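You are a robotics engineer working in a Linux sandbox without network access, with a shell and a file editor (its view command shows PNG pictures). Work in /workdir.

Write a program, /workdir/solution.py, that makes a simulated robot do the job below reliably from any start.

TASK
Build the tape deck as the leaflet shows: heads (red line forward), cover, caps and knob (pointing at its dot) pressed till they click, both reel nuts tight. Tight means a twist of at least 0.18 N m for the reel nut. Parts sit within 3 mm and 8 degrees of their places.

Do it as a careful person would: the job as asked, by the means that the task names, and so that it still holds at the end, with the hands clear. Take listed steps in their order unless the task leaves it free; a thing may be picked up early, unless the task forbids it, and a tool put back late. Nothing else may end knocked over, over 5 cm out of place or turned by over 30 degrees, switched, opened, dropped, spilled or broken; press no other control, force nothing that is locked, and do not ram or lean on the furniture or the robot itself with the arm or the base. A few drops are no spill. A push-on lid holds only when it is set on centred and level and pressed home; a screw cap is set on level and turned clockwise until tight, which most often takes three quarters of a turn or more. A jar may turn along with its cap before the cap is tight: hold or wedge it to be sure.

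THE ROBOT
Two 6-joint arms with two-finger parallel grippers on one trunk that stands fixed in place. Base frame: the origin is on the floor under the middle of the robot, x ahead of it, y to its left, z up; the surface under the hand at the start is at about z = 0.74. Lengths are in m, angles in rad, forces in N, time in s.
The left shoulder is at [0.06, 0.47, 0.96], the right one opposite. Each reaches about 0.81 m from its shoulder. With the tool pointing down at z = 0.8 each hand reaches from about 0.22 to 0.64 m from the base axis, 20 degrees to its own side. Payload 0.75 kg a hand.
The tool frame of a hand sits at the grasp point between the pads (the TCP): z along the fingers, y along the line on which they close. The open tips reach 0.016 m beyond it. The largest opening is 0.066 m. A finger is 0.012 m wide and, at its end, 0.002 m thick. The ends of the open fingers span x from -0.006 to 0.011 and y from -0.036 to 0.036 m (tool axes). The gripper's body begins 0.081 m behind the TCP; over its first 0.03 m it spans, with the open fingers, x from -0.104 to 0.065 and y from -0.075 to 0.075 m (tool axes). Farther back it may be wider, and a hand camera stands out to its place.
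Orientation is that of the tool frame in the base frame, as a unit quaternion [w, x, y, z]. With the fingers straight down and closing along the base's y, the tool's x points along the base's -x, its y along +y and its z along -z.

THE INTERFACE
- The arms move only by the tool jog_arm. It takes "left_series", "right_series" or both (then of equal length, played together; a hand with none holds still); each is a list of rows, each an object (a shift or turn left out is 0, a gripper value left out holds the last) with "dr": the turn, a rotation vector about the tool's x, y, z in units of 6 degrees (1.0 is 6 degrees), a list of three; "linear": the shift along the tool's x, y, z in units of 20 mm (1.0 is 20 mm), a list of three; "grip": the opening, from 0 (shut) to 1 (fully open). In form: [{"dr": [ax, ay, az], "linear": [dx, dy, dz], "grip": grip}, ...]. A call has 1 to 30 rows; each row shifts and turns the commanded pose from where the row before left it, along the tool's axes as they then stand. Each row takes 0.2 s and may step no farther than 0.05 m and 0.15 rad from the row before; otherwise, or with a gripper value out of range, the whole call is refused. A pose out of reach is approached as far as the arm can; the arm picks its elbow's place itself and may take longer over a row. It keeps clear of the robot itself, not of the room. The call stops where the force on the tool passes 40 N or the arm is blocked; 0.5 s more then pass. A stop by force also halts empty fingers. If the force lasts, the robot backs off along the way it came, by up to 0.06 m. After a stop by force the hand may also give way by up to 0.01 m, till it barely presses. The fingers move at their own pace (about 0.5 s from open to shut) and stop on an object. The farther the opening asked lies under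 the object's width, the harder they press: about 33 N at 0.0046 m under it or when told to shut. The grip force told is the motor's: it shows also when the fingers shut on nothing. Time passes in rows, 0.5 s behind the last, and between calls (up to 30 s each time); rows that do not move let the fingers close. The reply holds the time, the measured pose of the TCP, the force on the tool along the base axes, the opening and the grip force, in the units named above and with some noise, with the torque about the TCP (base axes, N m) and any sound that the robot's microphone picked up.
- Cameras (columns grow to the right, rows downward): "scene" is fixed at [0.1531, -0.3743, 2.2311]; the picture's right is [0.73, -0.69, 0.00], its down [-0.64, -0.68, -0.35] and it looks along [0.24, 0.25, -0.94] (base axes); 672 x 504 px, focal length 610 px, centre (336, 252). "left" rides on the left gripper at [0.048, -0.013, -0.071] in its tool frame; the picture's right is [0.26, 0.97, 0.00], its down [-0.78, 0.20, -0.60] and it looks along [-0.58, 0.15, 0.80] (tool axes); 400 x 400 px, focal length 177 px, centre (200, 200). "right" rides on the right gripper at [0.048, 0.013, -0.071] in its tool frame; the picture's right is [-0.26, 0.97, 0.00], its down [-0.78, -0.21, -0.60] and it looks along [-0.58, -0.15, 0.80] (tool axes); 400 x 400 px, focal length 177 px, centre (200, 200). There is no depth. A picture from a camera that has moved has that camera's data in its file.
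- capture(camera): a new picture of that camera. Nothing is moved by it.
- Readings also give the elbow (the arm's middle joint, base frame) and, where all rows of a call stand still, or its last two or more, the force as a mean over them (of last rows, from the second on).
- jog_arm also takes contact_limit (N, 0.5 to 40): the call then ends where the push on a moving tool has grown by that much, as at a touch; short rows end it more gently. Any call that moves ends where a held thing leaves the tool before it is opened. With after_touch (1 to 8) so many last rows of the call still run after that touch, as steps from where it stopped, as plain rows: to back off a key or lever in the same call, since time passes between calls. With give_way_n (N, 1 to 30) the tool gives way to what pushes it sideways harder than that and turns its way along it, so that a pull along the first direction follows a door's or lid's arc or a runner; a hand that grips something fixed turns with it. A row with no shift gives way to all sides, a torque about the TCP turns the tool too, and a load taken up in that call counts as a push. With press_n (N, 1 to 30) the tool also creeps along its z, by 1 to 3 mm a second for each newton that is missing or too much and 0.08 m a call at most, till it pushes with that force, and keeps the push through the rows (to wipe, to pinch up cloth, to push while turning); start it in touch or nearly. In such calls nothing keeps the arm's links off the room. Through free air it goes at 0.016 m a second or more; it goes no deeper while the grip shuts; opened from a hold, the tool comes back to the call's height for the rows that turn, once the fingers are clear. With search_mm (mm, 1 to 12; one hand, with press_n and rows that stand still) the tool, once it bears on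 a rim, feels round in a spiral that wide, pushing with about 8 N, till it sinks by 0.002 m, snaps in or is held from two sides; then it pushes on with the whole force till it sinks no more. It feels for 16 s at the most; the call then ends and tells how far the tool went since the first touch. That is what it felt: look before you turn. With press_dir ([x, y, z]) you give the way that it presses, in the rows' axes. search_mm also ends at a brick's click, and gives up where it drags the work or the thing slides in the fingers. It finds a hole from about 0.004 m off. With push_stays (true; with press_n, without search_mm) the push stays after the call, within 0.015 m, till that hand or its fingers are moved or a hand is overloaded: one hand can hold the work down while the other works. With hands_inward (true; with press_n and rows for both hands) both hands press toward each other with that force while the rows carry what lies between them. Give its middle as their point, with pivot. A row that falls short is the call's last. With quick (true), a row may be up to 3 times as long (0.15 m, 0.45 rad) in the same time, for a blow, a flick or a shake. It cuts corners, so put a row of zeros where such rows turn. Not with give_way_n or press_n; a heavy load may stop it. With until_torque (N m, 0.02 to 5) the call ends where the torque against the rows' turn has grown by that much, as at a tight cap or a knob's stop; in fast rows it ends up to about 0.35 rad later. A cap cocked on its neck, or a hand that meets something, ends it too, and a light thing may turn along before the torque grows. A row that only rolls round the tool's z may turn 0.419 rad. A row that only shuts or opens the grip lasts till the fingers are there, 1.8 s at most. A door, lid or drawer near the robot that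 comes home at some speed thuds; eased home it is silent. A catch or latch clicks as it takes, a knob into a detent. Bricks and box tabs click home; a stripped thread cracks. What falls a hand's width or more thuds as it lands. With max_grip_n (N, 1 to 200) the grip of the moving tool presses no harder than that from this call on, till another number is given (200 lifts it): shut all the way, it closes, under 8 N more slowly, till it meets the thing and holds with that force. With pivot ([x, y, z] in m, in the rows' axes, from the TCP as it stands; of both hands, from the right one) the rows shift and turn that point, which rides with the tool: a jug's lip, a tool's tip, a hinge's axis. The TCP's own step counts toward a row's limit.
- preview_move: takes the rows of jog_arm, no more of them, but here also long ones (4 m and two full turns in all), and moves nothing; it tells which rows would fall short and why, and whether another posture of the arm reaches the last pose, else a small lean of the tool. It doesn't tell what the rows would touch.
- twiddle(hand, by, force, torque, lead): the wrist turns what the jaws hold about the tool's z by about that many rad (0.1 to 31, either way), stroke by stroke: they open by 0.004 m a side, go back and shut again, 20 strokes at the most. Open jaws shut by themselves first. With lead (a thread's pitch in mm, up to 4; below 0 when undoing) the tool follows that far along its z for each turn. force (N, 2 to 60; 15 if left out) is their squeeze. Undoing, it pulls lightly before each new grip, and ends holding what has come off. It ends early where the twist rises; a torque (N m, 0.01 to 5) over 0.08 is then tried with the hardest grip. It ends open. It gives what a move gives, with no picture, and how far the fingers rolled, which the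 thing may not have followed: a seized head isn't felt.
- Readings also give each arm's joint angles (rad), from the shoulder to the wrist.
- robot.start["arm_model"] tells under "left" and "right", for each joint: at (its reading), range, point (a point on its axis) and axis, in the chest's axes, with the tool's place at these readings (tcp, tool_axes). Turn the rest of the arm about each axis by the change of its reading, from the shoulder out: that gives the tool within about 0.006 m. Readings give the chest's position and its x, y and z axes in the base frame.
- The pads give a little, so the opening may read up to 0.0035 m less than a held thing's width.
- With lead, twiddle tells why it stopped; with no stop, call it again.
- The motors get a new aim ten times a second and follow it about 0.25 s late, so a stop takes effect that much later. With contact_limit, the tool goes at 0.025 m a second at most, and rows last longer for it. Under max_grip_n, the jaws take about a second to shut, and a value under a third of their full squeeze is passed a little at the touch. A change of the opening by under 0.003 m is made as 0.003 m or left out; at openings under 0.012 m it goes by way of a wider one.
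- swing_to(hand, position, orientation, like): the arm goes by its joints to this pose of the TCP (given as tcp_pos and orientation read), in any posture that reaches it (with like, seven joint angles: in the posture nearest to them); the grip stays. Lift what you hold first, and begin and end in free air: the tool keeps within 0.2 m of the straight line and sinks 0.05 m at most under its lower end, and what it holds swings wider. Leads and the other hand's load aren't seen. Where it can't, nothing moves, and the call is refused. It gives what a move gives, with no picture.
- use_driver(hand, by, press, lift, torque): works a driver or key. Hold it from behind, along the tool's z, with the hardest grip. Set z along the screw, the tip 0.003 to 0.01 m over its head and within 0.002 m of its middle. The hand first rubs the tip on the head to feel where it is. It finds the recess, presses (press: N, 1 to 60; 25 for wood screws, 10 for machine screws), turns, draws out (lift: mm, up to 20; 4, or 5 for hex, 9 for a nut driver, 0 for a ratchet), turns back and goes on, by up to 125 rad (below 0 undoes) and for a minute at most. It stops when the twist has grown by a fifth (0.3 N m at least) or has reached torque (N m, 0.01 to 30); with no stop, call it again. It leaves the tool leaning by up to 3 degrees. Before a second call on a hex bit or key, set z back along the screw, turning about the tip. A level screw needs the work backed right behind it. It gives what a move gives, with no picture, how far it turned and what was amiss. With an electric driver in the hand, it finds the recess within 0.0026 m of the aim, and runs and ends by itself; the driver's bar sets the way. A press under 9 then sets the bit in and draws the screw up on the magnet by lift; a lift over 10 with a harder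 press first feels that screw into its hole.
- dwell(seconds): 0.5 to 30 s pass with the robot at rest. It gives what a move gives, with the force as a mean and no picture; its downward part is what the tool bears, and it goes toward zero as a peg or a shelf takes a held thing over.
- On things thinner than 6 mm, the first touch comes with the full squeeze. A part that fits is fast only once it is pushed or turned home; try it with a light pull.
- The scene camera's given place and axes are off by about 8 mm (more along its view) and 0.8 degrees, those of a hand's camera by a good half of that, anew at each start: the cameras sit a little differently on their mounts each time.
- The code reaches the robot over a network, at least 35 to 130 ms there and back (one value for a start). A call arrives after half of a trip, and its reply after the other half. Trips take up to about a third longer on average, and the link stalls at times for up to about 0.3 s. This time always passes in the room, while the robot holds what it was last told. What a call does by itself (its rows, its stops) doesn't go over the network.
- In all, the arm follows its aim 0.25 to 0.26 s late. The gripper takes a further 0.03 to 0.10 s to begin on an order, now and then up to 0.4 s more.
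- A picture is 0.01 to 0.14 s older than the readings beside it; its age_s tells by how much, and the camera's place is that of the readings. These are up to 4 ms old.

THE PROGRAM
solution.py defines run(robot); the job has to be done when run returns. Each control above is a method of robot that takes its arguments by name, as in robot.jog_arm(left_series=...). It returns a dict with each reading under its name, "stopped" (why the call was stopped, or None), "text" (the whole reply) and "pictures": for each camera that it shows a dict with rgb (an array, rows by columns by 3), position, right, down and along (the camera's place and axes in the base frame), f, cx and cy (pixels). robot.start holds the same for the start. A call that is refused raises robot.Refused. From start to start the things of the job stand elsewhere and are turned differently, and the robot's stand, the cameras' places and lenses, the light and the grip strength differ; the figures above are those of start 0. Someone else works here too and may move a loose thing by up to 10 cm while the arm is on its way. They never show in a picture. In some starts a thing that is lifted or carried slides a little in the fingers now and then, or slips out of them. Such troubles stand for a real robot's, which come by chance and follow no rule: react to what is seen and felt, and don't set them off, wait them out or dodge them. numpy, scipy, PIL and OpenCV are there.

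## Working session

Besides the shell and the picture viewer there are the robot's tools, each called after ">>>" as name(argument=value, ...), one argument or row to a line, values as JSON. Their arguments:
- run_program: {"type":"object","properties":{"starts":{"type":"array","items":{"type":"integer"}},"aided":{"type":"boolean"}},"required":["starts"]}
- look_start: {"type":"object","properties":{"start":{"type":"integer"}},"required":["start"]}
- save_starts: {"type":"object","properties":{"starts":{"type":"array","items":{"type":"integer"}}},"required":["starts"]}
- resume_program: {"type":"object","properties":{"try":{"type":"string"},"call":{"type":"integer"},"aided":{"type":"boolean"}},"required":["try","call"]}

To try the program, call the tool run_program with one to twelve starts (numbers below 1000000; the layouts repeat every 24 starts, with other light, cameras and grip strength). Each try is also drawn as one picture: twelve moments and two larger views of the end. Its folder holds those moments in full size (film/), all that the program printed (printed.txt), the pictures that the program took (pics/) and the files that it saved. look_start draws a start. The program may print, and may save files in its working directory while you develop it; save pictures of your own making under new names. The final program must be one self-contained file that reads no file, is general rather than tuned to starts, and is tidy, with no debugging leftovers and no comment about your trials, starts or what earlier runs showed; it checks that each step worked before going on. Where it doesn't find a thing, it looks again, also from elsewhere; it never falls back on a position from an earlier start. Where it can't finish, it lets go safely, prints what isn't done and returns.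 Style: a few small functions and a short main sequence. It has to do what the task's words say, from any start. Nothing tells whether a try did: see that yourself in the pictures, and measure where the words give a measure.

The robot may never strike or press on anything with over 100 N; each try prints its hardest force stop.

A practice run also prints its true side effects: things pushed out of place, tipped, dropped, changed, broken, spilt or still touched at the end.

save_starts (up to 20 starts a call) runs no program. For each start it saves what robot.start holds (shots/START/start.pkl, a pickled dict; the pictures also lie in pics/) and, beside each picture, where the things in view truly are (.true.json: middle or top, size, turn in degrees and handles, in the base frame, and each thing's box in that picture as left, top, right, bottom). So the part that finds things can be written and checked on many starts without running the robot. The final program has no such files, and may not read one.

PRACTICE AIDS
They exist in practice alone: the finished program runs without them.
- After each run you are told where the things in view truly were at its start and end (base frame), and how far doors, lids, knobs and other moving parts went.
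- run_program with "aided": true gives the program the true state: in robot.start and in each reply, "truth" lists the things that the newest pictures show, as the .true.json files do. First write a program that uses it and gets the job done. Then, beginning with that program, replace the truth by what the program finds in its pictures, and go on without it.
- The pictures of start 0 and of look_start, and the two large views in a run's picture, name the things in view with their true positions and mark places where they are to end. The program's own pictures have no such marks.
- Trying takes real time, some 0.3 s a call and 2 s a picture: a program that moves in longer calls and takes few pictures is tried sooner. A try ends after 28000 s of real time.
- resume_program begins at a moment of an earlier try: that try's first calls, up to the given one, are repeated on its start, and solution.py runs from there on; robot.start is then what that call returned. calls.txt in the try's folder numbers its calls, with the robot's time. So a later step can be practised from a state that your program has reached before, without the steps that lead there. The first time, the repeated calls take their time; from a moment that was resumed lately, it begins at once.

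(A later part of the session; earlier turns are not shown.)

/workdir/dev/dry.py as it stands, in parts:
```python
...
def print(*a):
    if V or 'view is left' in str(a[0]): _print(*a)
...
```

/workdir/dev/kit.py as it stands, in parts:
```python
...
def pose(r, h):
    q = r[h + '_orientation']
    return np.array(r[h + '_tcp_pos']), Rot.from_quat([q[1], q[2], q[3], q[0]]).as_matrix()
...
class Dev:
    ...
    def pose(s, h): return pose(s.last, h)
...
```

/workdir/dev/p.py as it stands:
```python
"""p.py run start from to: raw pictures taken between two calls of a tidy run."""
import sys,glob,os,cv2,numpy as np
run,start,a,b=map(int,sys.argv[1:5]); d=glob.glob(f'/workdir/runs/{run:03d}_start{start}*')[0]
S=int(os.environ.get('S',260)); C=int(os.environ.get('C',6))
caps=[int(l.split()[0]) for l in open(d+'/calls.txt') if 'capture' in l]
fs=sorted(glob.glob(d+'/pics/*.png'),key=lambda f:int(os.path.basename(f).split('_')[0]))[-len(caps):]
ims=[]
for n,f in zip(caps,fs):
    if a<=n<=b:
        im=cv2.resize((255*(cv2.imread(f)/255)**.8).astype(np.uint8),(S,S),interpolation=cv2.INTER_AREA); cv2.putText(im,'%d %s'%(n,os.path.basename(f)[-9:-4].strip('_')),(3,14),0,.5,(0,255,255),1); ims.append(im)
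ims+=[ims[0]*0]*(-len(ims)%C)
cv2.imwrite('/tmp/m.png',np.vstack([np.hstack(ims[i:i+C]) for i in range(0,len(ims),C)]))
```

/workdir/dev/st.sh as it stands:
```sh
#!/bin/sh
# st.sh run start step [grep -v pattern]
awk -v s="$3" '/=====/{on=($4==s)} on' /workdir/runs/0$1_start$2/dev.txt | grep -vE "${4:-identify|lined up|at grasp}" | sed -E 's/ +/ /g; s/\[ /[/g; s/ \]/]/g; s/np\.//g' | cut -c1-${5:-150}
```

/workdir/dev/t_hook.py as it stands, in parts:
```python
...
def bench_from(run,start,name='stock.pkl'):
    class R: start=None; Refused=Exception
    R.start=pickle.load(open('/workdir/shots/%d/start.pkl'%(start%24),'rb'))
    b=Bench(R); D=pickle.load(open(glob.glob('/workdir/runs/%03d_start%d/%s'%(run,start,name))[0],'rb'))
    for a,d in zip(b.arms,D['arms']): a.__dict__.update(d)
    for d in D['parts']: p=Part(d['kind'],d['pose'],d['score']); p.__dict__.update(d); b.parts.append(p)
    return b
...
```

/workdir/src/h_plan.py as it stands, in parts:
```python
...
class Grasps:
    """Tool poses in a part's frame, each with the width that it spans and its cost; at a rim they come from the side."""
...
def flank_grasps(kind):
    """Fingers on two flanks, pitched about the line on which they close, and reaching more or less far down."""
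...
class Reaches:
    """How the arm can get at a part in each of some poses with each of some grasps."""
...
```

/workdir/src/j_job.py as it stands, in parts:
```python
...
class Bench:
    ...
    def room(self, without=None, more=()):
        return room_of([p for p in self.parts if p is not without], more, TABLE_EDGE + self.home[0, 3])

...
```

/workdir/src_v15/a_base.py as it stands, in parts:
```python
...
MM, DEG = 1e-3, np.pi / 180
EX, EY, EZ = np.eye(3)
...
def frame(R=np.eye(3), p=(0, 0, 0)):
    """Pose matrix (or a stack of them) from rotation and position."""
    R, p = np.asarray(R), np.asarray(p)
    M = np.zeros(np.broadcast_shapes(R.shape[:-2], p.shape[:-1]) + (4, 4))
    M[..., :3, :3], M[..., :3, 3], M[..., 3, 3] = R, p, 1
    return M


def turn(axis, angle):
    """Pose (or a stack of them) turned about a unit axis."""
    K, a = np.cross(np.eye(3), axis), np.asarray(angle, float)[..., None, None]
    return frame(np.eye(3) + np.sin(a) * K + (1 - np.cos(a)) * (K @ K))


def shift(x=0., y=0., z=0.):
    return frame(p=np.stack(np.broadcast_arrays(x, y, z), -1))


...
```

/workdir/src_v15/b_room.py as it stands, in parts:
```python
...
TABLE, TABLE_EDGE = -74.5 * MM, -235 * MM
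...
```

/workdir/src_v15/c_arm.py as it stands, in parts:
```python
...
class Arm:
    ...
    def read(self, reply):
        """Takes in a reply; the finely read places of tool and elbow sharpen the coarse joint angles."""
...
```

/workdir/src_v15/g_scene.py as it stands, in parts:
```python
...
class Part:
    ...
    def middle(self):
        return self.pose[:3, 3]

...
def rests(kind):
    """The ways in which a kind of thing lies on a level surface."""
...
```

```bash
cd /workdir && cat > dev/t_hook4.py <<'E'
exec(open('/workdir/dev/t_hook.py').read().split('CASES=')[0])
CASES=[(46,16,'erase head',(144,232),None),(48,40,'erase head',(145,232),None),(46,16,'erase head',(97,225),2),(46,16,'erase head',(39,191),2),(42,134,'record head',(175,313),None),(48,20,'play head',(90,222),None),(48,11,'erase head',(26,209),None)]
for run,start,kind,xy,way in CASES:
    b=bench_from(run,start); xy=np.array(xy)*MM
    p=min([p for p in b.parts if p.kind==kind],key=lambda p:norm(p.middle[:2]-xy))
    if way==2: p.pose=shift(*xy,TABLE)@turn(EZ,1.1)@rests(kind)[2]
    else: p.pose[:2,3]=xy
    angles=np.arange(-45,46,7.5)
    poses=frame(p=p.middle)@turn(EZ,angles*DEG)@frame(p.pose[:3,:3])
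    g=flank_grasps(kind); out=[]
    for extra in (0,.006):
        G=Grasps(g.frames,g.widths+extra,g.costs)
        out.append(np.min([(Reaches(arm,poses,G,b.room(p),True,p.shape.hull).cost+g.costs).min(1) for arm in b.arms],0).round(1))
    print(start,kind,xy*1e3,'x axis',p.pose[:3,0].round(2)); print('  ',out[0]); print('  ',out[1])
E
python3 dev/t_hook4.py; dev/st.sh 48 16 0 "identify|lined up|at grasp|hauled|orient|deck|seek" 150 | head -12; dev/st.sh 48 40 0 "identify|lined up|at grasp|hauled|orient|deck|seek" 150 | head -9; dev/st.sh 48 64 0 "identify|lined up|at grasp|hauled|orient|deck|seek" 150 | head -9
```

```text
16 erase head [144. 232.] x axis [-0.99  0.16  0.  ]
   [7.2 6.2 inf inf inf inf inf inf inf inf inf 2.7 2.3]
   [7.2 6.2 inf inf inf inf inf inf inf inf inf 2.7 2.3]
40 erase head [145. 232.] x axis [-0.99  0.12  0.  ]
   [6.5 6.2 inf inf inf inf inf inf inf inf inf 2.6 2.3]
   [6.5 6.2 inf inf inf inf inf inf inf inf inf 2.6 2.3]
16 erase head [ 97. 225.] x axis [0.45 0.89 0.  ]
   [inf inf 3.4 2.9 2.8 2.8 2.7 1.4 1.5 1.9 2.3 4.5 inf]
   [inf inf 3.4 2.9 inf inf 2.9 2.6 1.6 1.9 2.4 inf inf]
16 erase head [ 39. 191.] x axis [0.45 0.89 0.  ]
   [1.  1.3 1.6 3.7 5.2 inf inf inf 2.  1.1 0.8 0.6 1. ]
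   [1.  2.5 2.3 4.1 5.2 inf inf inf 2.  1.1 0.8 0.6 1. ]
134 record head [175. 313.] x axis [-0.17  0.99  0.  ]
   [inf inf inf inf inf inf inf inf inf inf inf inf inf]
   [inf inf inf inf 0.9 inf inf inf inf inf inf inf inf]
20 play head [ 90. 222.] x axis [0.82 0.57 0.  ]
   [inf inf inf inf inf inf 4.6 3.3 3.5 4.  inf inf inf]
   [inf inf inf inf inf inf inf 4.2 3.7 4.  inf inf inf]
11 erase head [ 26. 209.] x axis [-0.73  0.68  0.  ]
   [inf inf inf inf 5.2 4.2 4.4 5.8 8.7 inf inf inf inf]
   [inf inf inf inf 6.2 4.4 4.4 5.8 8.7 inf inf inf inf]
 64 98 ===== 0 erase head
 72 122 inspected erase head [145.47 231.31 -64.5] -> erase head [144.5 232.01 -64.5] up [0. -1. 0.] score 1.46
 72 122 drag left tool z [0.32 -0.38 -0.87] x [0.56 -0.66 0.5] at [3.42 3.42 10.] by [-21.21 -21.21 0.] cost 1.1
 82 154 dragged [-9.68 -18.59 -3.16] [1.6, -1.0, 1.6] [0.17, 0.15, -0.1]
 83 156 dragged [-13.63 -18.68 -3.7] [5.1, 1.2, 4.3] [0.06, 0.01, -0.01]
 84 158 dragged [-31.34 -30.46 -4.15] [5.6, 1.1, 2.9] [0.04, -0.09, 0.02]
 100 186 inspected erase head [113.16 201.55 -64.5] -> erase head [107.81 208.62 -63.5] up [1. 0. 0.] score -0.33
 115 214 inspected erase head [216.11 186.68 -64.5] -> erase head [216.06 186.23 -64.5] up [0. -1. 0.] score 1.50
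 123 224 inspected erase head [216.06 186.23 -64.5] -> erase head [216.11 186.31 -64.5] up [0. -1. 0.] score 1.50
 125 237 pull with left tool z [0.14 -0.78 -0.61] y [-0.98 -0.17 0.] cost 2.8
 132 250 pull with right tool z [0. 0.13 -0.99] y [1. -0. 0.] cost 0.1
 197 327 home [27.61 3.99 -0.03 -0.03 0.05 60.37]
 64 102 ===== 0 erase head
 72 131 inspected erase head [146.82 232.01 -64.5] -> erase head [144.79 232.09 -64.5] up [0. -1. 0.] score 1.39
 72 131 drag left tool z [0.38 -0.32 -0.87] x [-0.66 0.56 -0.5] at [3.42 3.42 10.] by [-25.98 -15. 0.] cost 1.6
 82 160 dragged [-9.24 -6.5 -4.56] [3.1, 0.6, 4.9] [0.14, 0.12, -0.05]
 83 163 dragged [-19.42 -11. -4.8] [7.4, 0.2, 5.0] [0.04, -0.04, -0.06]
 84 164 dragged [-40.35 -24.71 -4.91] [6.8, 0.0, 3.0] [0.05, -0.02, 0.04]
 100 196 inspected erase head [104.44 207.38 -64.5] -> erase head [104.74 207.8 -64.5] up [0. 1. 0.] score -0.37
 115 225 inspected erase head [217.51 171.9 -64.5] -> erase head [217.06 172.06 -64.5] up [0. -1. 0.] score 1.36
 123 238 inspected erase head [217.06 172.06 -64.5] -> erase head [217.27 172.3 -64.5] up [0. -1. 0.] score 1.34
 64 101 ===== 0 erase head
 72 130 inspected erase head [145.4 233.09 -64.5] -> erase head [144.81 231.4 -64.5] up [0. -1. 0.] score 1.15
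 72 130 drag left tool z [0.38 -0.32 -0.87] x [-0.66 0.56 -0.5] at [3.42 3.42 10.] by [-21.21 -21.21 0.] cost 1.5
 80 156 dragged [-4.32 -11.92 -0.28] [5.2, -0.5, 4.3] [0.06, -0.01, -0.05]
 81 159 dragged [-23.84 -28.72 -0.27] [6.1, -0.8, 5.1] [0.03, -0.03, -0.03]
 97 186 inspected erase head [120.97 202.68 -64.5] -> erase head [126.46 208.97 -64.5] up [0. -1. 0.] score 1.24
 97 186 move left tool z [0.48 -0.13 -0.87] x [0.84 -0.22 0.5] way [0. 0. 1.] cost 13.7
 100 203 hover erase head score 1.35 moved [0.17 0.34 0.]
 106 211 gripped 26.6 of 28.0 miss in tool [-0.17 -0.31 -0.18 0.18 -1.47 -0.92]
```

```bash
cd /workdir && python3 dev/p.py 48 22 0 20 && cat runs/048_start22/calls.txt | tr '\n' ';'; sed -E 's/ +/ /g; s/\| .*//' runs/048_start22/jog.txt | cut -c1-170
```

```text
1 2.2 s jog_arm;2 5.7 s jog_arm;3 5.8 s capture;4 9.8 s jog_arm;5 9.9 s capture;6 12.1 s jog_arm;7 12.2 s capture;8 14.6 s jog_arm;9 14.8 s capture;10 17.2 s jog_arm;11 17.3 s capture;12 24.2 s jog_arm;13 27.4 s jog_arm;14 27.5 s capture;15 30.4 s jog_arm;16 30.6 s capture;17 32.5 s jog_arm;18 32.6 s capture;1 2.2 l follow 8 q [ 265 -765 1901 -13 1505 -335] tip [-228.07 630.84 341.66] w 66.0 F [1.4, -1.2, 2.5] T [0.03, -0.05, 0.03] G 0.1 
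2 5.7 r follow 14 q [ 781 329 908 2 1479 2449] tip [-57.05 13.39 316. ] w 66.0 F [2.0, 2.4, 1.0] T [0.01, 0.04, 0.01] G 0.1 
4 9.8 r follow 16 q [ 607 463 952 162 1515 363] tip [-104.68 -91.08 215.7 ] w 66.0 F [0.3, 0.2, 1.9] T [-0.02, 0.03, -0.03] G 0.1 
6 12.1 r follow 7 q [ 447 503 1046 510 1435 785] tip [-82.91 -94.79 192.05] w 66.0 F [0.5, 0.3, 1.7] T [-0.03, 0.0, 0.05] G 0.0 
8 14.6 r follow 8 q [ 553 687 812 268 1310 1730] tip [-28.05 -49.4 161.9 ] w 66.0 F [-4.2, -2.1, -1.3] T [0.03, -0.01, 0.04] G 0.1 
10 17.2 r follow 8 q [ 498 560 939 255 1177 2592] tip [ -4.97 -81.72 201.1 ] w 66.0 F [4.1, 2.2, 0.0] T [-0.05, 0.01, 0.0] G 0.1 
13 27.4 r follow 43 q [ 783 726 710 -283 1456 -2595] tip [-48.16 -40. 171.06] w 66.0 F [2.2, 2.8, 0.6] T [-0.02, 0.08, -0.01] G 0.1 
15 30.4 r follow 10 q [ 770 627 809 -351 1514 -1529] tip [-57.98 -82.38 197.18] w 66.0 F [2.1, 2.0, 0.6] T [0.02, -0.01, 0.05] G 0.2 
17 32.5 r follow 4 q [ 786 701 810 -277 1542 -1150] tip [-77.49 -68.06 149.12] w 66.0 F [-2.1, -1.9, -0.4] T [-0.04, -0.06, -0.02] G 0.1 
```

View /tmp/m.png

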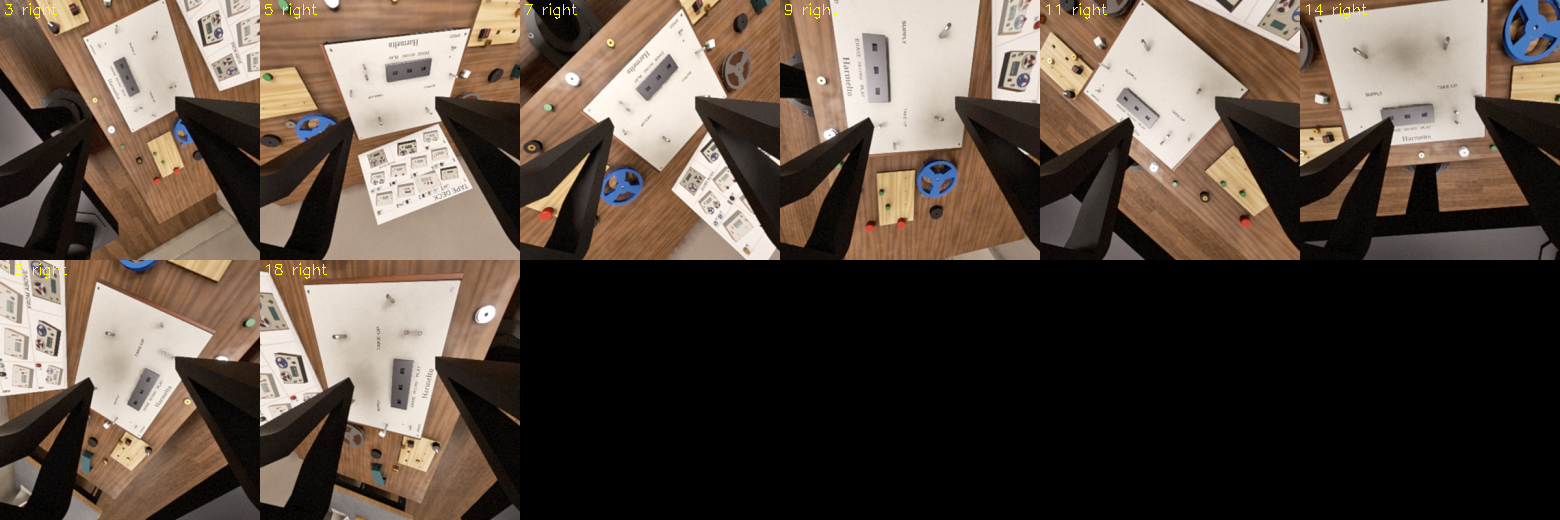

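```bash
cd /workdir && wc -l src/*.py && cat src/d_calib.py
```

```text
   128 src/a_base.py
    89 src/b_room.py
   228 src/c_arm.py
   163 src/d_calib.py
   137 src/e_kinds.py
   173 src/f_vision.py
   254 src/g_scene.py
   346 src/h_plan.py
    35 src/i_steps.py
   662 src/j_job.py
  2215 total

# ---------------------------------------------------------------- pictures and calibration

def sample(image, uv):
    """Bilinear look-up; zero outside the picture."""
    flat = np.float32(uv).reshape(-1, uv.shape[-2], 2)
    values = cv2.remap(image, flat, None, cv2.INTER_LINEAR)
    return values.reshape(uv.shape[:-1] + image.shape[2:])


class Picture:
    """A hand camera's picture, with the arm's state when it was taken."""

    def __init__(self, arm, data):
        self.arm, self.q, self.width = arm, arm.q.copy(), arm.width
        self.raw, self.focal = np.uint8(data['rgb']), data['f']
        self.centre, self.layers = np.array([data['cx'], data['cy']]) - .5, {}
        self.update()

    @property
    def rgb(self):
        return np.float32(self.raw)

    def update(self):
        """Takes the camera's pose from the arm's calibration, and marks what the fingers leave in view."""
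        self.camera = self.arm.tool(self.q) @ self.arm.mount()
        self.view, self.up = inv(self.camera), EZ
        self.free = np.ones(self.raw.shape[:2], np.float32)
        for finger in finger_points(self.width):
            uv = self.pixels(place(inv(self.arm.mount()), finger))
            cv2.fillConvexPoly(self.free, cv2.convexHull(np.int32(np.clip(uv, -3000, 3000))), 0)
        self.free = cv2.erode(self.free, np.ones((5, 5)), borderValue=0)

    def forget_paints(self):
        self.layers = {key: made for key, made in self.layers.items() if key[0] == 'edges'}

    def from_hand(self):
        """Makes the tool's frame the one in which the picture is used."""
        self.camera, self.view, self.up = self.arm.mount(), inv(self.arm.mount()), self.arm.tool(self.q)[2, :3]
        return self

    def pixels(self, points):
        return points[..., :2] / np.maximum(points[..., 2:], .004) * self.focal + self.centre

    def project(self, points):
        return self.pixels(place(self.view, points))


def strokes(corners, count):
    """Points along the given line pieces, with a second point a little further along each."""
    t = np.linspace(.03, .97, count)[:, None]
    return (np.concatenate([a + t * (b - a) for a, b in corners]),
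            np.concatenate([a + t * (b - a) + MM * unit(b - a) for a, b in corners]))


PLATE_CORNERS = np.array([[1, 1, 0], [1, -1, 0], [-1, -1, 0], [-1, 1, 0]]) * np.r_[PLATE, 0]
PLATE_EDGES = strokes(np.stack([PLATE_CORNERS, np.roll(PLATE_CORNERS, -1, 0)], 1), 50)
FINGER_LINES = np.array([[(-13.5, 36.5, -15), (-3.5, 33.7, 12.5)], [(-.5, 33.2, 15.8), (6.5, 33, 15.2)],
                         [(6.8, 38.7, 15.5), (10, 45.3, 0)]]) * MM
FINGER_EDGES = strokes([*FINGER_LINES[:, ::-1], *(FINGER_LINES * [1, -1, 1])], 8)


def find_steps(picture, image, free, view, edges, reach):
    """Where the image steps from bright to dark across the projected edges (dark lies left of their way)."""
    points = place(view, edges[0])
    uv = picture.pixels(points)
    along = unit(picture.pixels(place(view, edges[1])) - uv)
    normal = along[:, ::-1] * [1, -1]
    s = np.arange(-reach - 2, reach + 2.01, .5)
    probes = uv[:, None] + s[:, None] * normal[:, None]
    profile = np.mean([sample(image, probes + k * along[:, None]) for k in (-1, 0, 1)], 0)
    seen = sample(free, probes) > .99
    step = (profile[:, :-4] - profile[:, 4:]) * seen[:, :-4] * seen[:, 4:]
    strong = step * (profile[:, :-4] > 1.4 * profile[:, 4:]) * np.exp(-.5 * (s[2:-2] / reach) ** 2)
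    best = np.clip(strong.argmax(1), 2, step.shape[1] - 3)
    peak = np.take_along_axis(step, best[:, None] + np.arange(-2, 3), 1)
    weight = np.maximum(peak - .5 * peak.max(1, keepdims=True), 1e-9)
    offset = s[best + 2] + .5 * weight @ np.arange(-2, 3) / weight.sum(1)
    seen = seen[:, len(s) // 2 - 4] & seen[:, len(s) // 2 + 4] & (points[:, 2] > .02)
    return seen & (peak[:, 2] > 25) & (strong.max(1) > 10), uv + offset[:, None] * normal, normal, seen


def edge_evidence(picture, image, free, view_of, edges, cal, reach):
    """Normal equations that a picture's edges give for the calibration, and the share of edges that fit."""
    view = view_of(cal)
    good, found, normal, seen = find_steps(picture, image, free, view, edges, reach)
    error, J = slopes(lambda x: ((picture.pixels(place(twist(x) @ view, edges[0][good])) - found[good])
                                 * normal[good]).sum(1), np.zeros(6))
    scale = max(.5, reach / 4)
    weight = 1 / (scale ** 2 + error ** 2)
    H, g = J.T @ (J * weight[:, None]), J.T @ (weight * error)
    wobble = inv(np.eye(6) + H * np.repeat([.15 * MM, .001], 3) ** 2)
    K = slopes(lambda c: untwist(view_of(c) @ inv(view)), cal)[1]
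    return K.T @ wobble @ H @ K, K.T @ wobble @ g, (abs(error) < 1).sum() / max(seen.sum(), 20)


def calibrate(arm, pictures, prior, reaches, with_fingers=False):
    """Fits the arm's calibration to the plate's edges (and the fingers'); returns how well the worst picture fits."""
    mean, information = prior[0], inv(prior[1])
    sources = [(p, p.rgb.min(2), p.free, lambda c, p=p: inv(arm.tool(p.q, c) @ arm.mount(c)), PLATE_EDGES) for p in pictures]
    if with_fingers:
        brightest = np.max([p.rgb.mean(2) for p in pictures], 0)
        sources.append((pictures[0], brightest, np.ones_like(brightest), lambda c: inv(arm.mount(c)), FINGER_EDGES))
    for reach in reaches:
        H, g, fits = zip(*[edge_evidence(*source, arm.cal, reach) for source in sources])
        arm.doubt = inv(information + sum(H))
        arm.cal = arm.cal - arm.doubt @ (sum(g) + information @ (arm.cal - mean))
    for p in pictures:
        p.update()
    return min(fits)


def spot_deck(picture):
    """Shift of the white plate with its dark head block from where the calibration has it."""
    cell = 5 * MM
    x, y = np.meshgrid(np.arange(-90, 91) * cell, np.arange(-110, 111) * cell, indexing='ij')
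    uv = picture.project(np.stack([x, y, 0 * x], -1))
    blue, seen = sample(picture.rgb.min(2), uv), sample(picture.free, uv)
    white = (np.clip(blue / np.percentile(blue[seen > .5], 95), .3, .7) - .5) * seen
    x, y = x[55:-55, 70:-70], y[55:-55, 70:-70]
    pattern = np.where((abs(x) < PLATE[0]) & (abs(y) < PLATE[1]), 1., -1.5)
    pattern[(abs(x + .068) < .02) & (abs(y - .012) < .058)] = -3
    score = cv2.filter2D(np.float32(white), -1, np.float32(pattern), borderType=cv2.BORDER_CONSTANT)
    return np.r_[(np.unravel_index(score.argmax(), score.shape) - np.array([90, 110])) * cell, 0]


def find_deck(arm, room):
    """Finds the deck from high above; returns the picture and the calibration that was assumed before."""
    for side, ahead in ((0, 0), (0, -.08), (.12, 0), (-.12, 0), (0, .08)):
        middle = arm.shoulder - arm.cal[:3]
        arm.travel(arm.aim_camera(np.array([ahead, side, 0]), .42, room), room)
        picture = arm.snap()
        arm.guess_deck(middle + spot_deck(picture))
        prior = arm.cal, arm.doubt
        if calibrate(arm, [picture], prior, (20, 16, 12, 8, 5, 3, 3)) > .6:
            return picture, prior
        arm.guess_deck(middle)
    raise Trouble('the deck is not to be seen')


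def plate_colour(pictures):
    """The white plate's colour relative to its green: the cast of light and camera."""
    points = np.stack(grid(np.linspace(0, .12, 8), np.linspace(-.14, .14, 12), [0]), -1)
    colours = np.concatenate([sample(p.rgb, p.project(points))[sample(p.free, p.project(points)) > .9] for p in pictures])
    return np.median(colours / (colours[:, 1:2] + 1), 0)


def learn_arm(arm, room):
    """Looks at the deck with the wrist in many postures, to learn the arm's errors and where the deck is."""
    first, prior = find_deck(arm, room)
    pictures = [first]
    outward = np.arctan2(*-arm.cal[1::-1])
    for heading, distance, x in ((2.6, .34, 0), (1.7, .3, -.04), (.8, .26, 0), (0, .3, 0), (-.8, .26, -.04), (-1.7, .3, 0), (-2.6, .24, -.04)):
        target = np.array([x, -.04 * arm.side, 0])
        arm.travel(arm.aim_camera(target, distance, room, heading=outward + heading * arm.side), room)
        pictures.append(arm.snap())
        calibrate(arm, pictures[-1:], (arm.cal, arm.doubt), (20, 12, 6))
        calibrate(arm, pictures, prior, (6, 4, 3))
    if calibrate(arm, pictures, prior, (12, 8, 5, 3, 2, 2), with_fingers=True) < .5:
        raise Trouble(f'the {arm.name} camera does not agree with its arm')
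    arm.white = plate_colour(pictures)
    return pictures
```

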